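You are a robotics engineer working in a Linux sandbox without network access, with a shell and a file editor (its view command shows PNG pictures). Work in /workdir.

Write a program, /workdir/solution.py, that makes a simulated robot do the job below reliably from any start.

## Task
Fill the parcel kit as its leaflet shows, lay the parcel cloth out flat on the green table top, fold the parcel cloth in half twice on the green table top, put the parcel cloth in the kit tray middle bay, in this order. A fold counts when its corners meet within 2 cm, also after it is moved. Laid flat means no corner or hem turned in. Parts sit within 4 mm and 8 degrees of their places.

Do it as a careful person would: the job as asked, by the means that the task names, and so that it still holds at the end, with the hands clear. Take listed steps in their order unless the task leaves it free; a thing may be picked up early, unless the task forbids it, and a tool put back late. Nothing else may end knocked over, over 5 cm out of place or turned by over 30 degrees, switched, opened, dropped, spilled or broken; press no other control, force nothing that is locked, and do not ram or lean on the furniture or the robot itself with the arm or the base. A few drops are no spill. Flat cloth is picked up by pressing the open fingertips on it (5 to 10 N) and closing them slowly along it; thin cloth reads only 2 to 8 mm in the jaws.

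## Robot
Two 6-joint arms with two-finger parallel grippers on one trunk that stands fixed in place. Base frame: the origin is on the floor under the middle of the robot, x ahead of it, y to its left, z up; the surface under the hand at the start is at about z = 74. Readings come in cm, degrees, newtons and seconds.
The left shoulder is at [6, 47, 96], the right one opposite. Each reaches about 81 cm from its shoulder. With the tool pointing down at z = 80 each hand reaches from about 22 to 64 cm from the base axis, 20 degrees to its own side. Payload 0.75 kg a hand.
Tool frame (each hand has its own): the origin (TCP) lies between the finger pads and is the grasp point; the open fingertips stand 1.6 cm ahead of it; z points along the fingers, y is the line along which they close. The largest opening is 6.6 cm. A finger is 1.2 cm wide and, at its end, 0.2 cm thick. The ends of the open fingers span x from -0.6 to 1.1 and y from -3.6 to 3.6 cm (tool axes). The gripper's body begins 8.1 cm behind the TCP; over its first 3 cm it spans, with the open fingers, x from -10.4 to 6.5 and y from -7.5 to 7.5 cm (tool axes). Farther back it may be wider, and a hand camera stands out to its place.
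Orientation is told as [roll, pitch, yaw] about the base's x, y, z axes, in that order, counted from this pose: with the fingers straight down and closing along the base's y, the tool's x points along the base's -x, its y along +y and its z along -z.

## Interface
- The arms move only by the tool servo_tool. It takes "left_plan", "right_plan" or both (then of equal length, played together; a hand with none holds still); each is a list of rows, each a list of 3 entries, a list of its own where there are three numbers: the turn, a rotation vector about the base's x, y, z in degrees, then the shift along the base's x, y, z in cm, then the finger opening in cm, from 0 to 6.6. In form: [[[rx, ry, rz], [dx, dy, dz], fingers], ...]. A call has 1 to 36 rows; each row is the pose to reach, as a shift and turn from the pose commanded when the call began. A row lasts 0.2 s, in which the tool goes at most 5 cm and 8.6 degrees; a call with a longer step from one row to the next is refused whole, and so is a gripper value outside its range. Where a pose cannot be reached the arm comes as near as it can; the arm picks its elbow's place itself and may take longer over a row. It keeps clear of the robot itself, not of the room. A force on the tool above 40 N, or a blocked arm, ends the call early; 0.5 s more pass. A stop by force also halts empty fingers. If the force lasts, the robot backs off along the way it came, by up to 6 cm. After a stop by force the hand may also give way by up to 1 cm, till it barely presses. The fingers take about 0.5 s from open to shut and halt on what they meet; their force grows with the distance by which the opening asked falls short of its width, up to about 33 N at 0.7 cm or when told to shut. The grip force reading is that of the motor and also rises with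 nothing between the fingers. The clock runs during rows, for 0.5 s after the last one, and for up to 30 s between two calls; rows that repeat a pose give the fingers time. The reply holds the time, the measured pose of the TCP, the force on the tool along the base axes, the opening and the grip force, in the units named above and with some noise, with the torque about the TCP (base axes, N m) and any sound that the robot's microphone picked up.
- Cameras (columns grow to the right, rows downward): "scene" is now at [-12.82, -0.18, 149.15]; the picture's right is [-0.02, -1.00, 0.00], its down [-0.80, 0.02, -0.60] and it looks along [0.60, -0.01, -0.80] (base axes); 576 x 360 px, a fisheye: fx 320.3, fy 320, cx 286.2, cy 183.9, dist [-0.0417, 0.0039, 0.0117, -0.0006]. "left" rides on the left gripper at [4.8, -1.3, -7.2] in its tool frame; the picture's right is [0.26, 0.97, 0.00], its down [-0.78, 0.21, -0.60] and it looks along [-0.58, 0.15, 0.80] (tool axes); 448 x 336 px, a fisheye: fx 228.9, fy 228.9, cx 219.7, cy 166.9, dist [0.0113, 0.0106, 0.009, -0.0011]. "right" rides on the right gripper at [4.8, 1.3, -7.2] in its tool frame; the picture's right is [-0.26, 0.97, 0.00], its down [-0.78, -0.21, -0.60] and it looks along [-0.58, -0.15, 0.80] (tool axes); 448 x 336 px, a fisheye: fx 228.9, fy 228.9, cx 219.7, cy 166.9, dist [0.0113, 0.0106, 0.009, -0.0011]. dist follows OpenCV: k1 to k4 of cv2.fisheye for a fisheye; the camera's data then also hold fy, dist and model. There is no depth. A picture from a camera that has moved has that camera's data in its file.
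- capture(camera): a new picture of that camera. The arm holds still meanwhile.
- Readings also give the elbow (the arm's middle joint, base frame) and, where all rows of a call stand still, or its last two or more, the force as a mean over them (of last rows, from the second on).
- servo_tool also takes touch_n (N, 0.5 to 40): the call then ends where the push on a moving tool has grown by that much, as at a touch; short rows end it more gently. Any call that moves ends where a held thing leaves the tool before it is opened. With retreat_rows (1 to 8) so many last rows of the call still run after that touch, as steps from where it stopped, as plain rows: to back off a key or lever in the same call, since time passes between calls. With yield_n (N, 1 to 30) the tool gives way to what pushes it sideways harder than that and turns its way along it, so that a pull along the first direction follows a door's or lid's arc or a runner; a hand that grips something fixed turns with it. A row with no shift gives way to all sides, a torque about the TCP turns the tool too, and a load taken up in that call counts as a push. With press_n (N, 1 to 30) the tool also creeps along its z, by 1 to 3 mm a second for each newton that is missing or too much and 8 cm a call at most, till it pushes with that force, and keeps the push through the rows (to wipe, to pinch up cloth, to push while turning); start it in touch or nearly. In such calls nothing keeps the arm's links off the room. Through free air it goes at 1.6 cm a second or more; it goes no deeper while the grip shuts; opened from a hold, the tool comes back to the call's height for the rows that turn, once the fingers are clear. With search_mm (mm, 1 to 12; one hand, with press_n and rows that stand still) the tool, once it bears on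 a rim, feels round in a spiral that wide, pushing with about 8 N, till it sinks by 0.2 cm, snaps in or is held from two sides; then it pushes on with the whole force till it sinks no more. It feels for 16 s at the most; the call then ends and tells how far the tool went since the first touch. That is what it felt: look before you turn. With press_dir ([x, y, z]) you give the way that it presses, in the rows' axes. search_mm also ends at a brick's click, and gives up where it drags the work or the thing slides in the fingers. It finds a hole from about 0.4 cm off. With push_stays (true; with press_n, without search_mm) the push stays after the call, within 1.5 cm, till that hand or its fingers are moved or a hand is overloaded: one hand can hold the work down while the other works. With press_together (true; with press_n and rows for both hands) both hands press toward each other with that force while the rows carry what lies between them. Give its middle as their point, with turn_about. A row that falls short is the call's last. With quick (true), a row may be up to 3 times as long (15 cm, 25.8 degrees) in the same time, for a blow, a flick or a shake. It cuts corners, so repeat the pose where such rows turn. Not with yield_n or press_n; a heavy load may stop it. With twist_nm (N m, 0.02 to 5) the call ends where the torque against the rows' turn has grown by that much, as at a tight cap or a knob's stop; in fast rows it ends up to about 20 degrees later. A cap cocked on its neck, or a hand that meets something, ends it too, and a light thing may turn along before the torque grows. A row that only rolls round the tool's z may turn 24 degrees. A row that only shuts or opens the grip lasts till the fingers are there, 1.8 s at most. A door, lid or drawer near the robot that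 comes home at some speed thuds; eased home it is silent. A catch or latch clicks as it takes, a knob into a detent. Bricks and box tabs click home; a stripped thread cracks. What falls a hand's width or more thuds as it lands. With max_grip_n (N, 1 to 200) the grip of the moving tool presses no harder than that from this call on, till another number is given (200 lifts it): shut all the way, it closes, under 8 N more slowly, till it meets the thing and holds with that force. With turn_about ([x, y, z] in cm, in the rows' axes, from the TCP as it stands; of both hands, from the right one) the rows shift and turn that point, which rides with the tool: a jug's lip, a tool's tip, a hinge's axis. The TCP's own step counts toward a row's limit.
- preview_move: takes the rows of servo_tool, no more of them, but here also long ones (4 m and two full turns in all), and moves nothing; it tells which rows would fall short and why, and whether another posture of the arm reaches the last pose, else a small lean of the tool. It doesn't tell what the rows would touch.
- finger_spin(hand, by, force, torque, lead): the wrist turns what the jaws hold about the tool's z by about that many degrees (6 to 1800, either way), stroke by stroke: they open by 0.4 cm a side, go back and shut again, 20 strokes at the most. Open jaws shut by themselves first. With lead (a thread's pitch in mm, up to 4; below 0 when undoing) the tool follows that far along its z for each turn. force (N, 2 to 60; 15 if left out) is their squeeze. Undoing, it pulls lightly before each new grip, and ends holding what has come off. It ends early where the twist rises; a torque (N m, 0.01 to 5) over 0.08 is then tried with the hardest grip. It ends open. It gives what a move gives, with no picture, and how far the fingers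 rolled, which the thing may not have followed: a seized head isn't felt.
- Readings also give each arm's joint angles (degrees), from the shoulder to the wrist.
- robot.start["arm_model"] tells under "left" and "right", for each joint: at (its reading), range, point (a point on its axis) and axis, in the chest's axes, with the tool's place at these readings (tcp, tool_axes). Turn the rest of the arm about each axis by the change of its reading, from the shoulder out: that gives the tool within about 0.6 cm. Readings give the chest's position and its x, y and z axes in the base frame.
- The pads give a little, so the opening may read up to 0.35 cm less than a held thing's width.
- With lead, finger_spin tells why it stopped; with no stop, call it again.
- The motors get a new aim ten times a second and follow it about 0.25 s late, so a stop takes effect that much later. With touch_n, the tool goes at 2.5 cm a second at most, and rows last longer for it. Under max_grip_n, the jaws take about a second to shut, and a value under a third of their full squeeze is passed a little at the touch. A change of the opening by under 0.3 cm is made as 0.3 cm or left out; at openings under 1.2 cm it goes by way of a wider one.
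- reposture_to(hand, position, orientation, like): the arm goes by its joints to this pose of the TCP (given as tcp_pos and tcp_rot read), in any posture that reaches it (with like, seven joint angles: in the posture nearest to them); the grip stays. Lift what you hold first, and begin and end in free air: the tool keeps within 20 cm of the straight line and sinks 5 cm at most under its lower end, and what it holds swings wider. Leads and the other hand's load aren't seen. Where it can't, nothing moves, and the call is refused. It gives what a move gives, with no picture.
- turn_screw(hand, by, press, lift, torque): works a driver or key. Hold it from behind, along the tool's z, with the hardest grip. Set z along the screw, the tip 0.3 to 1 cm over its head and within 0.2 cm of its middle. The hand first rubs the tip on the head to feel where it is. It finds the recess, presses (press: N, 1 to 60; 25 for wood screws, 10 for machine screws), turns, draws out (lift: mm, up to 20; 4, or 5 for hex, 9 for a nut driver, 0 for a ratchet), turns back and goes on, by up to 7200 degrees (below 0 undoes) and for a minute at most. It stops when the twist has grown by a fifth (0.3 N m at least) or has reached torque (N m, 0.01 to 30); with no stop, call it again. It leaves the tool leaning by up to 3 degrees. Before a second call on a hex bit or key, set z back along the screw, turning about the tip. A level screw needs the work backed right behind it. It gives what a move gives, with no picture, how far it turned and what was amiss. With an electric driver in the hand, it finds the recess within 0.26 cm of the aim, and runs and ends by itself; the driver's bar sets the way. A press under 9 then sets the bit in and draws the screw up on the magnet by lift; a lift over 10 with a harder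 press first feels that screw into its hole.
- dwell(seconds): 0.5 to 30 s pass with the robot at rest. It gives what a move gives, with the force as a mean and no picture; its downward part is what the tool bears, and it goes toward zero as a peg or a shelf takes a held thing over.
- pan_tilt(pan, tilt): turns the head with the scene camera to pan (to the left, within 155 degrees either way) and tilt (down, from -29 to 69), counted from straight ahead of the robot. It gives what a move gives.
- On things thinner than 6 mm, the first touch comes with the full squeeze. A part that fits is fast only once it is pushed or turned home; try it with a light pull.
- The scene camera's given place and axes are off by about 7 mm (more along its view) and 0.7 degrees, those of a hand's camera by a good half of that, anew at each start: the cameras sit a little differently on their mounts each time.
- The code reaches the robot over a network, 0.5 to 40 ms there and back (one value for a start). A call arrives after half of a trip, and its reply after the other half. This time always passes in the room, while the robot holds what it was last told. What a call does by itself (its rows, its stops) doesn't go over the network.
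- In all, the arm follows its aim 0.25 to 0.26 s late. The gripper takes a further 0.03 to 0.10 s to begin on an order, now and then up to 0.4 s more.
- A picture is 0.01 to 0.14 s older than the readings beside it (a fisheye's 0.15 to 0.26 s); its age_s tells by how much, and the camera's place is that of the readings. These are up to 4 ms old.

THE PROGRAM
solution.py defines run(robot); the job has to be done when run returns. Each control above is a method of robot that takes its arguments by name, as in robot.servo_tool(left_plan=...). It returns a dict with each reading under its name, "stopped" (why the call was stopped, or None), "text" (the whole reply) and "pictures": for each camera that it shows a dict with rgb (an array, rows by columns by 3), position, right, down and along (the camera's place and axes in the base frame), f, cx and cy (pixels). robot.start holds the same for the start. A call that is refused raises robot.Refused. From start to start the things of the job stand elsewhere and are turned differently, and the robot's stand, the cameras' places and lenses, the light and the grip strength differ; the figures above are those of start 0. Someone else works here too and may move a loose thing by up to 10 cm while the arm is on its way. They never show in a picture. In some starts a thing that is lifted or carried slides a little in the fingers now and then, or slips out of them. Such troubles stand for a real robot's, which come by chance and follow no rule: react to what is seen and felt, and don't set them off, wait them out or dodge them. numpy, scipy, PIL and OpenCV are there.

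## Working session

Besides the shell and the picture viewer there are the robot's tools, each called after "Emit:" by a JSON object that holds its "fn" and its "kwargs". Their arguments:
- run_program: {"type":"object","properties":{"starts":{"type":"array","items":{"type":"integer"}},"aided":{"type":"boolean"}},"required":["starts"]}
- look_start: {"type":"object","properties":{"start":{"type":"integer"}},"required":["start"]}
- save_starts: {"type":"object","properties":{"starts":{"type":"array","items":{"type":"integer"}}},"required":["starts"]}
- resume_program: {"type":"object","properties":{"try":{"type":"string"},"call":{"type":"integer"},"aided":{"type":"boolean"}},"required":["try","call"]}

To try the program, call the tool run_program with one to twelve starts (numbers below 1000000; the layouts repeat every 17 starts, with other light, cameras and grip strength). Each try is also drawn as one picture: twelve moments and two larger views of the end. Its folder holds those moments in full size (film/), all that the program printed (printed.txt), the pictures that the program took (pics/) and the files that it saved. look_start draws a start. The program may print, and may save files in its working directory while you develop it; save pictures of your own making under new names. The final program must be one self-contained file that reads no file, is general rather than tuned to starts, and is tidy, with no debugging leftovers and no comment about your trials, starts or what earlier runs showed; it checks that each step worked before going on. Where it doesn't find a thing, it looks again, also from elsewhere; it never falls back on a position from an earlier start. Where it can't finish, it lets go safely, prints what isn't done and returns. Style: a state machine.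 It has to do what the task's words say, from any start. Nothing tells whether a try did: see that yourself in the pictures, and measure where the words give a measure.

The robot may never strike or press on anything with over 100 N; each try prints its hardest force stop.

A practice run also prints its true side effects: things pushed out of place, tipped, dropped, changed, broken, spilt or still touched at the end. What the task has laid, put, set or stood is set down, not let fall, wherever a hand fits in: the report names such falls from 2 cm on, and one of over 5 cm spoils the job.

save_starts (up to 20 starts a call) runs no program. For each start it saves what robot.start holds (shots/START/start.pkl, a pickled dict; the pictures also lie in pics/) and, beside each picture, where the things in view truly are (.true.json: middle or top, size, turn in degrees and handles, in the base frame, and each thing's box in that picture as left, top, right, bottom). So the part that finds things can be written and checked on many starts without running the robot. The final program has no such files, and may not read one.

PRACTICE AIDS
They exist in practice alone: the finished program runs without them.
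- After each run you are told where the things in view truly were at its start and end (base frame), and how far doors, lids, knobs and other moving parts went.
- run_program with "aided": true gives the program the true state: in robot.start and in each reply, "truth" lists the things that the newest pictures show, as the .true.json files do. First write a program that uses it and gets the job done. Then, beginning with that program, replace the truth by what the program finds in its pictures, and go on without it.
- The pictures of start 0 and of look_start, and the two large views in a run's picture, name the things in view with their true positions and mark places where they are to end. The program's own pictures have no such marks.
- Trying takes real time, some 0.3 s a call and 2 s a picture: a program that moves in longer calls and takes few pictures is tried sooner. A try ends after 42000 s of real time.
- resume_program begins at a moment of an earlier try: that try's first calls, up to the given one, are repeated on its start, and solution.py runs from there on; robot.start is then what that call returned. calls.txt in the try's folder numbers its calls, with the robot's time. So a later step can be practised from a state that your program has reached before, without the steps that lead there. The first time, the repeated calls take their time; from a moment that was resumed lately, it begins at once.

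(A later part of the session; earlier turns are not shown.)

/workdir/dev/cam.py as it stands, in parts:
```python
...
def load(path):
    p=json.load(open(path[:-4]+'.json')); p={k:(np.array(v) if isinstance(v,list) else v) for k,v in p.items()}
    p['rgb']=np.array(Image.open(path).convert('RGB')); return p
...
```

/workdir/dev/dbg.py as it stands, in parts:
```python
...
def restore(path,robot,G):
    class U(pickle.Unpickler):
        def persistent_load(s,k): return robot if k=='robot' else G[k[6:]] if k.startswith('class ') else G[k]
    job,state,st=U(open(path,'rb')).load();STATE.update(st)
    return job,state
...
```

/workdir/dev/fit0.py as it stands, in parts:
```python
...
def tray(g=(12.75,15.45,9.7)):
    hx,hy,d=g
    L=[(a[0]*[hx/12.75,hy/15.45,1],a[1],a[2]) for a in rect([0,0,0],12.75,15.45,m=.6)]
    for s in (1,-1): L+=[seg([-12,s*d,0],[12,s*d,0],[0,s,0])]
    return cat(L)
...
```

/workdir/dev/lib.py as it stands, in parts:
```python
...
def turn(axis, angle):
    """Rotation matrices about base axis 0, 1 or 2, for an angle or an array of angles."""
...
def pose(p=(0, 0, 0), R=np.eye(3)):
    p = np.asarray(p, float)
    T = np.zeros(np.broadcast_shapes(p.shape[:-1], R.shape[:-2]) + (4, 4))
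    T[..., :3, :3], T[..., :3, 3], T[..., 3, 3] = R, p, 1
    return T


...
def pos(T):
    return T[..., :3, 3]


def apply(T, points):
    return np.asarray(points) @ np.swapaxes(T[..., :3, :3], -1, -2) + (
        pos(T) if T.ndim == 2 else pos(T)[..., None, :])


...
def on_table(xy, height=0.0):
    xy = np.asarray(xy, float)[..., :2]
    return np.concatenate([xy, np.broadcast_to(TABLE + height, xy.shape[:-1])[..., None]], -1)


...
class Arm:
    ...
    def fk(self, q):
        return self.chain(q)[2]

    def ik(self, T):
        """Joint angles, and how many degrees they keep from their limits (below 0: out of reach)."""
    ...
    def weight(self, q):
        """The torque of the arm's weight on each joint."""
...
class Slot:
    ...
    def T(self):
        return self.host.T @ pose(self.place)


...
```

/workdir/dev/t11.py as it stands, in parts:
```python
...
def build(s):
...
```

View /workdir/pics/a.png

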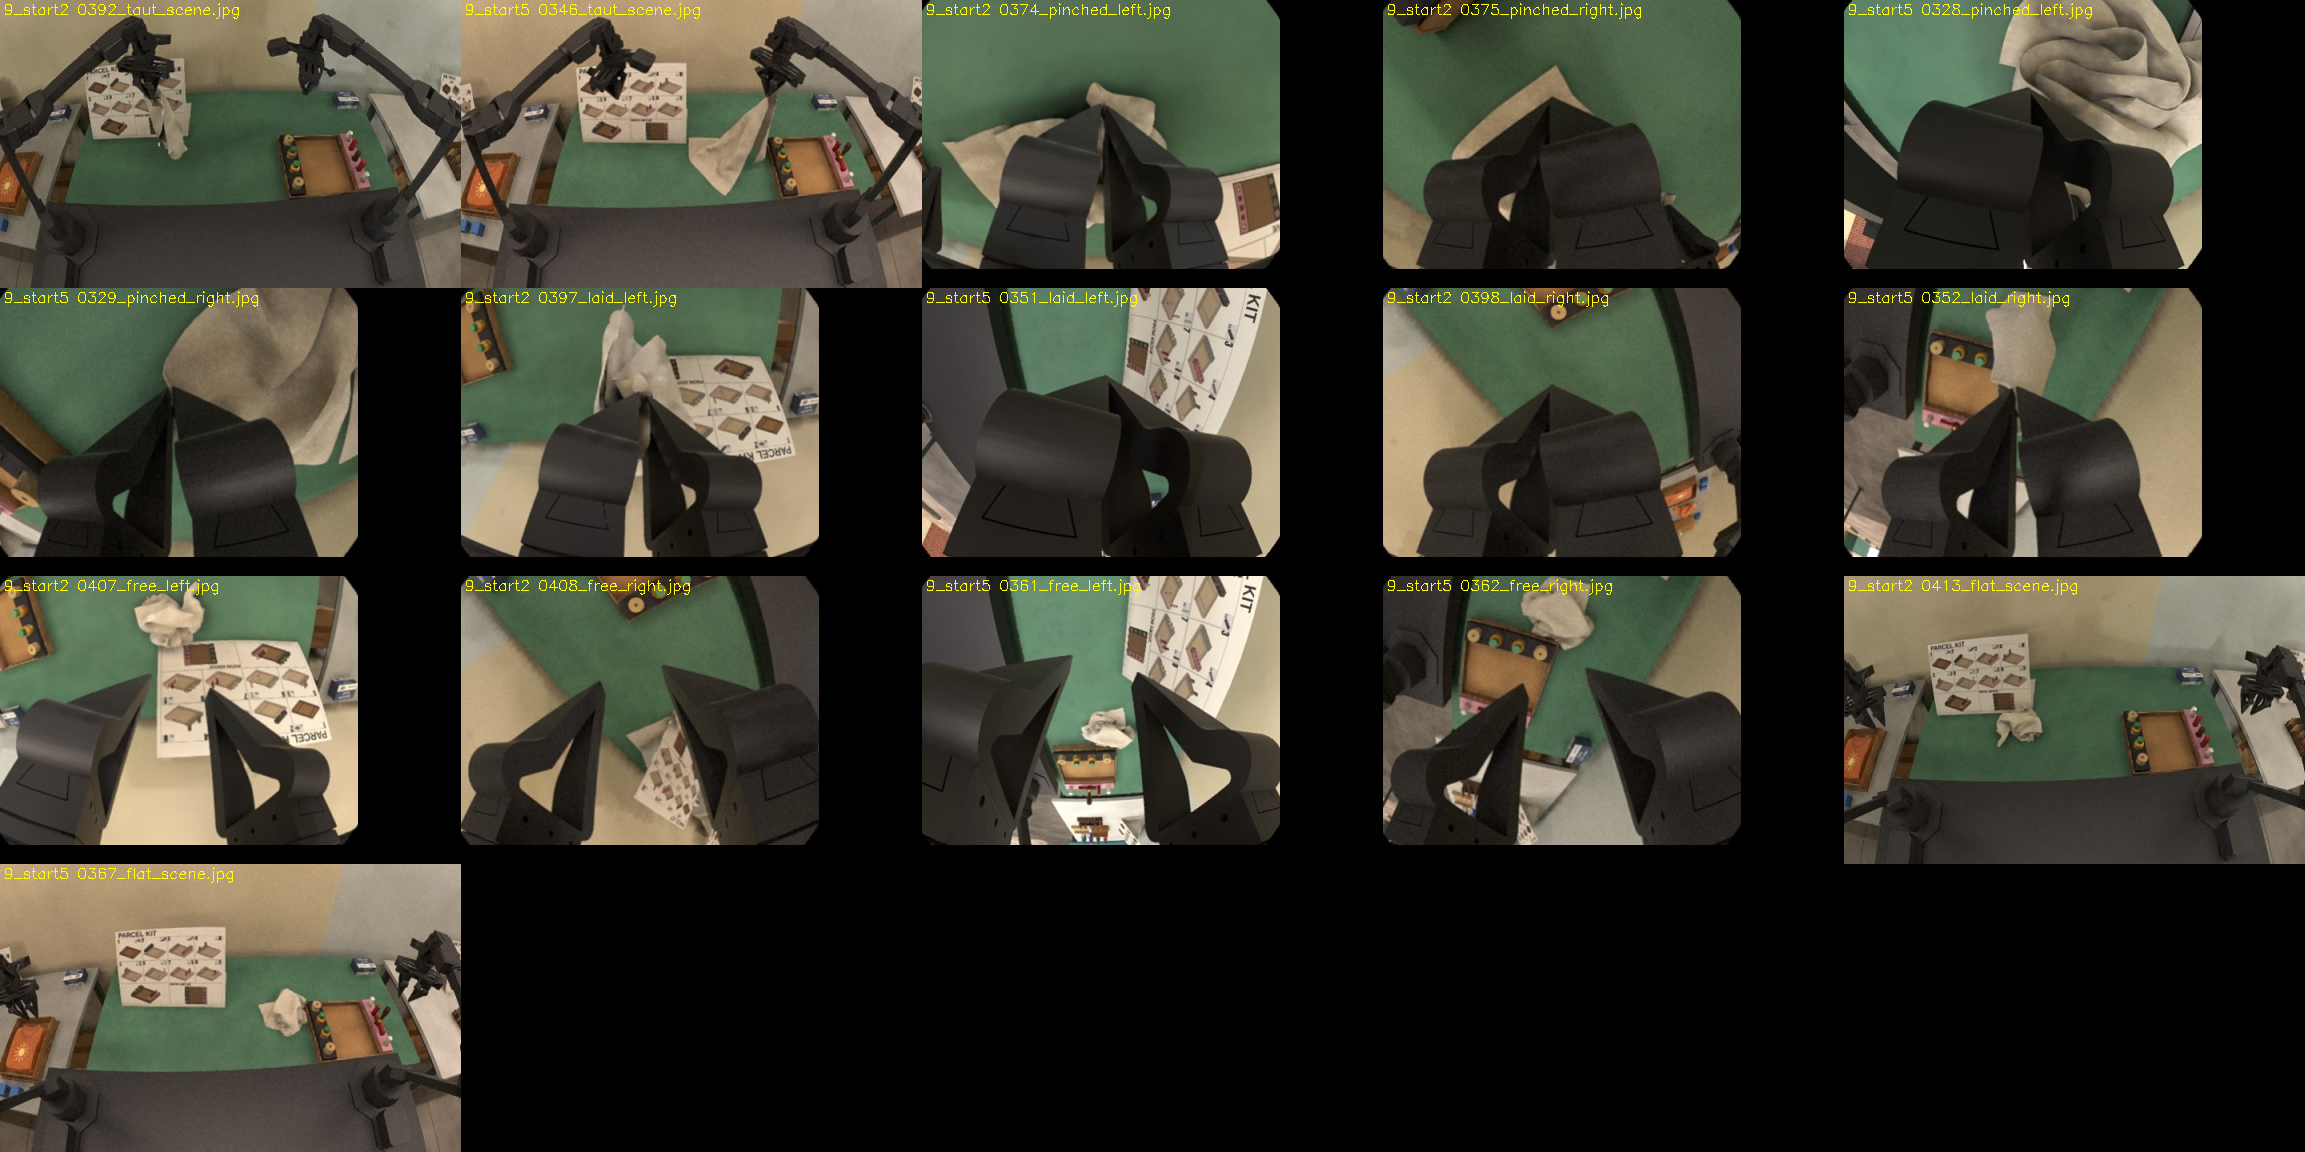

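```bash
cd /workdir && ls runs/009_start2; sed -n '366,375p;393,400p' runs/009_start2/calls.txt | cut -c1-420; grep -h STOPPED runs/009*/log.txt | cut -c1-140 | sed 's/^\[[0-9 ]*\]//' | sort | uniq -c | sort -rn | head -20; sed -n '/STATE finish/,$p' runs/009_start2/log.txt | grep -v -E 'shot|stretch' | cut -c1-500
```

```text
calls.txt
dbg
film
film.png
keep
log.txt
pics
printed.txt
solution.py
366 704.5 s servo_tool
367 709.9 s servo_tool
368 709.9 s capture
369 709.9 s capture
370 711.9 s servo_tool
371 714.2 s servo_tool
372 720.7 s servo_tool
373 722.6 s servo_tool
374 722.6 s capture
375 722.7 s capture
393 742.4 s capture
394 742.5 s capture
395 744.3 s servo_tool
396 744.3 s capture
397 744.3 s capture
398 744.4 s capture
399 746.4 s servo_tool
400 747.1 s servo_tool
      1  STOPPED stopped in row 9 (left hand): the held thing left the tool; the commanded pose is now the measured one time: 720.7
      1  STOPPED stopped in row 2 (right hand): the held thing left the tool; the commanded pose is now the measured one time: 192.0
      1  STOPPED stopped in row 2 (right hand): the held thing left the tool; the commanded pose is now the measured one time: 150.4
[349 663] STATE finish CHECKPOINT 349 23.98 -49.88 663.00
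[351 666] slab kit tray 108 0.30 P(35.07 -36.87 77.41|x -0.0|z 0.010 0.012 1.000)
[365 698] corners 0 3 P(39.26 2.24 75.60|x 157.8|z 0.000 0.000 -1.000) P(43.92 -12.15 75.60|x -106.4|z 0.000 0.000 -1.000)
[370 712] air (([-5.9  9.6 -0.2]) ([-1.6 -8.8  4.8]))
[371 714] pressed (([0.73 1.02 0.19] [-5.4 10.3 20.3]) ([ 2.15 -0.25  0.89] [  1.1 -12.2  15.2]))
[372 721] STOPPED stopped in row 9 (left hand): the held thing left the tool; the commanded pose is now the measured one time: 720.7
left_tcp_pos: [40.36, 3.1, 75.74]
left_tcp_rot: [-1.1, 0.9, -17.2]
left_contact_force: [-4.4, 4.8, 2.3]
left_mean force: [-6.26, 14.42, 15.97]
left_moment: [-0.12, 0.01, -0.03]
left_gripper_width: 0.43
left_grip_force: 2.1
left_joint angles: [51.5, 56.4, 0.0, 57.0, 1.5, 66.8, 33.6]
left_elbow: [23.59, 24.92, 107.61]
right_tcp_pos: [44.76, -13.61, 75.82]
right_tcp_rot: [1.2, 1.2, 65.3]

[372 721] shut (([1.56 0.99 0.26] [-4.4  4.8  2.3] 0.43) ([ 1.36 -0.29  0.11] [-1.4  0.2  2.8] 0.35))
[413 757] sides [12.73 11.91  6.03 15.44]
[413 757] RETRY no reach
```

```bash
cd /workdir && cat > dev/t12.py <<'E'
import sys,glob,pickle; sys.path.insert(0,'/workdir/dev')
import dbg; dbg.ECHO[0]=True
G={'__name__':'lib'}; import lib; G=vars(lib)
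import numpy as np
for f in sorted(glob.glob(f'/workdir/runs/{sys.argv[1]}/keep/ck*.pkl'))[::int(sys.argv[2])]:
    job,state=dbg.restore(f,None,G)
    for a in job.rig.arms[1:]:
        q=a.ik(a.command)[0]; factors=np.array([-np.sign(a.leads),a.weight(a.joints),np.ones(6)])
        print(f[-8:-4],state[:5],a.name[0],'cmd-meas',lib.pos(a.command)-lib.pos(a.fk(a.q)),'miss',a.q-q-(factors*a.trail).sum(0),'band',a.trail[0],'sag',a.trail[1,1:],'sd',np.sqrt(np.diag(a.doubt))[3:6])
E
python3 dev/t12.py 009_start2 2 | cut -c1-230; grep -n -B3 -A12 'STOPPED' runs/009_start2/log.txt | sed -n '1,22p' | cut -c1-200
```

```text
0000 wake r cmd-meas [ 0.  -0.   0.9] miss [ 0.02  0.29 -0.42 -0.07 -0.03 -0.17] band [0.23 0.43 0.43 0.14 0.11 0.38] sag [0.14 0.15 0.9  0.9  0.  ] sd [0.3 0.3 0.3]
0036 take r cmd-meas [-0.08 -0.01  0.36] miss [-0.   -0.09  0.23 -0.14  0.02  0.13] band [0.28 0.49 0.49 0.11 0.14 0.33] sag [ 0.13  0.15  0.79  0.55 -0.01] sd [0.03 0.02 0.03]
0053 seat r cmd-meas [0.25 0.32 1.01] miss [-0.16  0.15 -0.27 -0.15 -0.25  0.24] band [0.32 0.45 0.48 0.12 0.14 0.28] sag [ 0.13  0.14  0.84  0.54 -0.01] sd [0.02 0.02 0.02]
0080 set d r cmd-meas [-0.3  -0.01 -0.07] miss [-0.31 -0.8  -0.43  0.5  -0.5  -0.15] band [0.29 0.77 0.39 0.04 0.17 0.34] sag [ 0.15  0.14  0.93  0.44 -0.01] sd [0.22 0.22 0.22]
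0093 seat r cmd-meas [0.79 0.65 2.63] miss [-0.07  0.03  0.    0.02  0.02 -0.11] band [0.27 0.77 0.43 0.08 0.11 0.33] sag [ 0.17  0.15  0.96  0.52 -0.02] sd [0.04 0.05 0.07]
0114 pass  r cmd-meas [0.01 0.01 0.43] miss [-0.11 -0.07  0.23  0.05  0.04 -0.11] band [0.26 0.48 0.45 0.15 0.08 0.45] sag [ 0.16  0.15  0.84  0.52 -0.03] sd [0.03 0.03 0.04]
0137 take r cmd-meas [0.61 0.01 1.35] miss [-0.01  0.02 -0.02 -0.1   0.02 -0.03] band [0.28 0.71 0.37 0.12 0.04 0.28] sag [ 0.16  0.15  0.8   0.54 -0.02] sd [0.02 0.02 0.03]
0145 recov r cmd-meas [ 0.34 -0.18  0.25] miss [ 0.41  0.01  0.01 -0.02  0.01  0.01] band [0.28 0.79 0.35 0.15 0.08 0.36] sag [ 0.16  0.15  0.79  0.54 -0.02] sd [0.08 0.06 0.08]
0154 take r cmd-meas [0.21 0.86 2.33] miss [-0.02  0.04 -0.01  0.01  0.06 -0.05] band [0.3  0.78 0.28 0.17 0.06 0.33] sag [ 0.16  0.15  0.82  0.51 -0.02] sd [0.03 0.03 0.03]
0172 take r cmd-meas [0.72 0.41 1.86] miss [-0.02  0.01  0.    0.16  0.02 -0.19] band [0.31 0.86 0.34 0.15 0.02 0.25] sag [ 0.16  0.15  0.84  0.48 -0.02] sd [0.07 0.09 0.1 ]
0185 take r cmd-meas [-0.04 -0.01  0.36] miss [-0.13 -0.14  0.29  0.02  0.1   0.06] band [0.27 0.63 0.41 0.16 0.03 0.28] sag [ 0.16  0.14  0.83  0.47 -0.02] sd [0.04 0.05 0.05]
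0201 take r cmd-meas [0.45 0.58 0.89] miss [-0.06  0.02 -0.02  0.    0.05  0.03] band [0.27 0.47 0.37 0.07 0.06 0.22] sag [ 0.16  0.15  0.83  0.49 -0.02] sd [0.03 0.03 0.03]
0215 take r cmd-meas [0.65 0.48 1.47] miss [-0.02 -0.    0.02  0.   -0.02 -0.  ] band [0.35 0.6  0.48 0.05 0.05 0.32] sag [ 0.16  0.15  0.83  0.49 -0.02] sd [0.03 0.03 0.03]
0229 take r cmd-meas [0.6  0.51 1.1 ] miss [-0.02 -0.01  0.05  0.    0.   -0.  ] band [0.25 0.51 0.3  0.05 0.02 0.33] sag [ 0.16  0.16  0.83  0.48 -0.02] sd [0.09 0.09 0.06]
0243 take r cmd-meas [ 0.73 -0.05  1.39] miss [-0.01 -0.01  0.   -0.02 -0.02  0.23] band [0.29 0.59 0.46 0.05 0.09 0.34] sag [ 0.16  0.15  0.83  0.48 -0.02] sd [0.05 0.04 0.05]
0256 take r cmd-meas [-0.05 -0.09  0.4 ] miss [-0.16 -0.12  0.32  0.12 -0.   -0.16] band [0.26 0.52 0.48 0.05 0.08 0.31] sag [ 0.16  0.15  0.83  0.48 -0.02] sd [0.04 0.04 0.04]
0274 take r cmd-meas [ 0.71 -0.05  0.59] miss [-0.01 -0.02  0.   -0.08  0.    0.24] band [0.31 0.26 0.54 0.1  0.13 0.4 ] sag [ 0.16  0.15  0.83  0.48 -0.02] sd [0.03 0.02 0.03]
0287 take r cmd-meas [ 0.06 -0.08  0.47] miss [-0.13 -0.13 -0.53 -0.05  0.09  0.19] band [0.31 0.31 0.52 0.1  0.11 0.32] sag [ 0.16  0.15  0.83  0.48 -0.02] sd [0.03 0.02 0.03]
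0306 take r cmd-meas [ 0.71 -0.05  1.08] miss [ 0.02  0.    0.   -0.09  0.03  0.04] band [0.36 0.52 0.38 0.1  0.05 0.32] sag [ 0.16  0.15  0.83  0.48 -0.02] sd [0.06 0.07 0.06]
0319 take r cmd-meas [ 0.05 -0.05  0.43] miss [-0.15 -0.22 -0.43  0.06  0.   -0.02] band [0.34 0.45 0.39 0.1  0.06 0.34] sag [ 0.16  0.15  0.83  0.47 -0.02] sd [0.05 0.05 0.05]
0335 take r cmd-meas [ 0.7  -0.06  0.75] miss [ 0.04 -0.02 -0.   -0.11 -0.02  0.1 ] band [0.4  0.41 0.55 0.11 0.16 0.33] sag [ 0.16  0.15  0.84  0.47 -0.02] sd [0.04 0.03 0.03]
0349 finis r cmd-meas [ 0.68 -0.06  0.93] miss [-0.   -0.   -0.02 -0.02  0.01  0.05] band [0.35 0.6  0.37 0.14 0.07 0.52] sag [ 0.16  0.15  0.83  0.47 -0.02] sd [0.03 0.02 0.03]
344-[369 710] shot above (((36.90 3.20 74.10) (51.90 6.80 74.10) (60.70 -5.90 74.10) (43.20 -14.60 74.30)) 0.32 79.10) w 3.83 4.00 tcp [39.56  2.95 82.21] [ 45.39 -13.51  83.27]
345-[370 712] air (([-5.9  9.6 -0.2]) ([-1.6 -8.8  4.8]))
346-[371 714] pressed (([0.73 1.02 0.19] [-5.4 10.3 20.3]) ([ 2.15 -0.25  0.89] [  1.1 -12.2  15.2]))
347:[372 721] STOPPED stopped in row 9 (left hand): the held thing left the tool; the commanded pose is now the measured one time: 720.7
348-left_tcp_pos: [40.36, 3.1, 75.74]
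349-left_tcp_rot: [-1.1, 0.9, -17.2]
350-left_contact_force: [-4.4, 4.8, 2.3]
351-left_mean force: [-6.26, 14.42, 15.97]
352-left_moment: [-0.12, 0.01, -0.03]
353-left_gripper_width: 0.43
354-left_grip_force: 2.1
355-left_joint angles: [51.5, 56.4, 0.0, 57.0, 1.5, 66.8, 33.6]
356-left_elbow: [23.59, 24.92, 107.61]
357-right_tcp_pos: [44.76, -13.61, 75.82]
358-right_tcp_rot: [1.2, 1.2, 65.3]
359-
```

```bash
cd /workdir && cat dev/t11.py | head -30; python3 - <<'E'
import json,numpy as np
for s in range(17):
    t=json.load(open(f'shots/{s}/pics/000_scene.true.json'))['things']
    d={x['name']:x for x in t}
    if s==0: print([ (k,v) for k,v in d.items() if 'leaf' in k or 'table' in k], list(d))
    L=next(v for k,v in d.items() if 'leaflet' in k); T=d['kit tray']
    print(s,'leaf',L['centre'],L.get('yaw'),L.get('size'),'tray',T['centre'])
E
```

```text
# offline planner test on the true layouts; argv: starts, optional seed for shuffling things
import sys,pickle,json,glob,time; sys.path.insert(0,'/workdir/dev')
import dbg; dbg.QUIET[0]=True
from lib import *
class R: pass
def build(s):
    r=R(); r.start=pickle.load(open(f'/workdir/shots/{s}/start.pkl','rb')); rig=Rig(r); f=Finder(rig); kit=Kit(rig,f)
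    ts={}
    for fn in sorted(glob.glob(f'/workdir/shots/{s}/pics/*.true.json')):
        for t in json.load(open(fn))['things']: ts[(t['name'],tuple(t.get('centre',t.get('top',[]))))]=t
    f.scene=View(r.start['pictures']['scene'],camera_pose(r.start['pictures']['scene']))
    f.leaflet.T=LEAFLET.search(f.scene)[1]
    for (n,c),t in ts.items():
        if n=='kit tray': f.tray.T=pose([*c[:2],77])
        if n=='parcel cloth':
            ch=Chart(f.LOW-4,f.HIGH+4,.5); m=np.zeros(ch.xy.shape[:2],np.uint8)
            cv2.fillConvexPoly(m,cv2.convexHull(np.int32(ch.cell(np.array(t['corners']+t['own_corners']))[:,::-1])),1)
            f.cloth.shape,f.cloth.T=Heap(ch,m>0),np.eye(4)
        for b in (f.black,f.pink):
            if n==b.shape.name: b.T=pose([*c[:2],78],turn(2,t['yaw']+90))
        p=next((p for p in f.parts if p.shape.name==n and p.T is None),None)
        if p: p.T=p.shape.lying(np.array(c[:2]),t['yaw']) if n=='wax stick' else pose(on_table(c[:2]))
    for a in rig.arms: a.q=a.ik(a.park)[0]
    return rig,f,kit
def play(rig,f,kit):
    out=[];worst=0
    for _ in range(40):
        if not kit.slot: break
        t0=time.process_time()
        try: thing,(cost,arm,T,err)=kit.choose()
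[('green table top', {'name': 'green table top', 'top': [47.0, 0.0, 74.0], 'size': [128.0, 60.0], 'yaw': -90.0}), ('parcel kit leaflet', {'name': 'parcel kit leaflet', 'centre': [62.2, 37.2, 87.3], 'size': [42.0, 19.3, 26.5], 'yaw': -89.0, 'tilt': 0, 'foot_top_z': [74.0, 100.5], 'box': [101, 65, 243, 168]})] ['black foam block', 'pink foam block', 'thread reel', 'gum bottle', 'candle', 'wax stick', 'parcel seal', 'parcel cloth', 'green table top', 'kit tray middle bay', 'parcel kit leaflet', 'kit tray']
0 leaf [62.2, 37.2, 87.3] -89.0 [42.0, 19.3, 26.5] tray [34.0, -33.0, 75.5]Traceback (most recent call last):
  File "<stdin>", line 6, in <module>
StopIteration
```

```bash
cd /workdir && python3 - <<'E'
import sys; sys.path.insert(0,'dev')
import t11,json,glob
from lib import *
for s in range(17):
    rig,f,kit=t11.build(s)
    d={}
    for fn in sorted(glob.glob(f'/workdir/shots/{s}/pics/*.true.json')):
        for t in json.load(open(fn))['things']: d[t['name']]=t
    tb=d['green table top']['top']; T=f.leaflet.T
    e=apply(T,[[0,-21,0],[0,21,0]])
    L=d.get('parcel kit leaflet')
    tl=(pose(on_table(L['centre']),turn(2,L['yaw']+90))@pose((-9.65,0,0))) if L else None
    print(s,'front',tb[0]-30,'ty',tb[1],'trayleft %.1f'%(f.tray.T[1,3]+15.6),'leaflet right end',e[0,:2].round(1),'left',e[1,:2].round(1),'true',None if tl is None else apply(tl,[[0,-21,0],[0,21,0]])[:,:2].round(1).tolist(),'depth %.1f'%(e[0,0]-max(tb[0]-30,17.9)))
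E
```

```text
0 front 17.0 ty 0.0 trayleft -17.4 leaflet right end [52.5 13.2] left [52.5 55.2] true [[52.9, 16.0], [52.2, 58.0]] depth 34.6
1 front 22.0 ty -10.0 trayleft -27.4 leaflet right end [59.9 10.5] left [60.6 52.5] true None depth 37.9
2 front 17.0 ty -5.0 trayleft -22.4 leaflet right end [52.8 11.2] left [52.8 53.2] true [[51.5, 12.1], [52.2, 54.1]] depth 34.9
3 front 17.0 ty -15.0 trayleft -32.4 leaflet right end [52.8  0.3] left [54.2 42.2] true [[54.0, -0.5], [54.0, 41.5]] depth 34.9
4 front 22.0 ty -20.0 trayleft -37.4 leaflet right end [59.4 -6.5] left [58.6 35.5] true [[58.3, -6.3], [59.8, 35.7]] depth 37.4
5 front 17.0 ty -15.0 trayleft -32.4 leaflet right end [48.8 11.6] left [53.2 53.4] true [[48.0, -1.8], [50.9, 40.1]] depth 30.9
6 front 22.0 ty -10.0 trayleft -27.4 leaflet right end [61.6  5.8] left [62.4 47.7] true None depth 39.6
7 front 17.0 ty -5.0 trayleft -22.4 leaflet right end [58.  20.3] left [59.5 62.2] true None depth 40.1
8 front 22.0 ty -10.0 trayleft -27.4 leaflet right end [53.4  6.9] left [58.6 48.6] true [[52.9, 7.4], [57.3, 49.2]] depth 31.4
9 front 22.0 ty -10.0 trayleft -27.4 leaflet right end [60.5  2.3] left [57.5 44.2] true [[58.7, 1.7], [55.8, 43.6]] depth 38.5
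10 front 17.0 ty -5.0 trayleft -22.4 leaflet right end [56.9  7. ] left [56.1 49. ] true [[55.3, 7.0], [54.6, 49.0]] depth 39.0
11 front 17.0 ty -10.0 trayleft -27.4 leaflet right end [52.4  9.6] left [56.1 51.4] true [[50.8, 8.2], [55.2, 50.0]] depth 34.5
12 front 22.0 ty -10.0 trayleft -27.4 leaflet right end [61.8 10.3] left [63.2 52.2] true [[59.0, 10.2], [59.7, 52.2]] depth 39.8
13 front 17.0 ty -15.0 trayleft -32.4 leaflet right end [53.5  4.8] left [53.5 46.8] true [[52.7, 6.0], [53.4, 48.0]] depth 35.6
14 front 22.0 ty -10.0 trayleft -27.4 leaflet right end [58.5  3.5] left [58.5 45.5] true [[57.7, 3.6], [58.4, 45.6]] depth 36.5
15 front 17.0 ty -15.0 trayleft -32.4 leaflet right end [58.5  5.5] left [58.5 47.5] true None depth 40.6
16 front 22.0 ty -10.0 trayleft -27.4 leaflet right end [61.2  5. ] left [59.8 47. ] true [[60.1, 5.0], [57.9, 47.0]] depth 39.2
```

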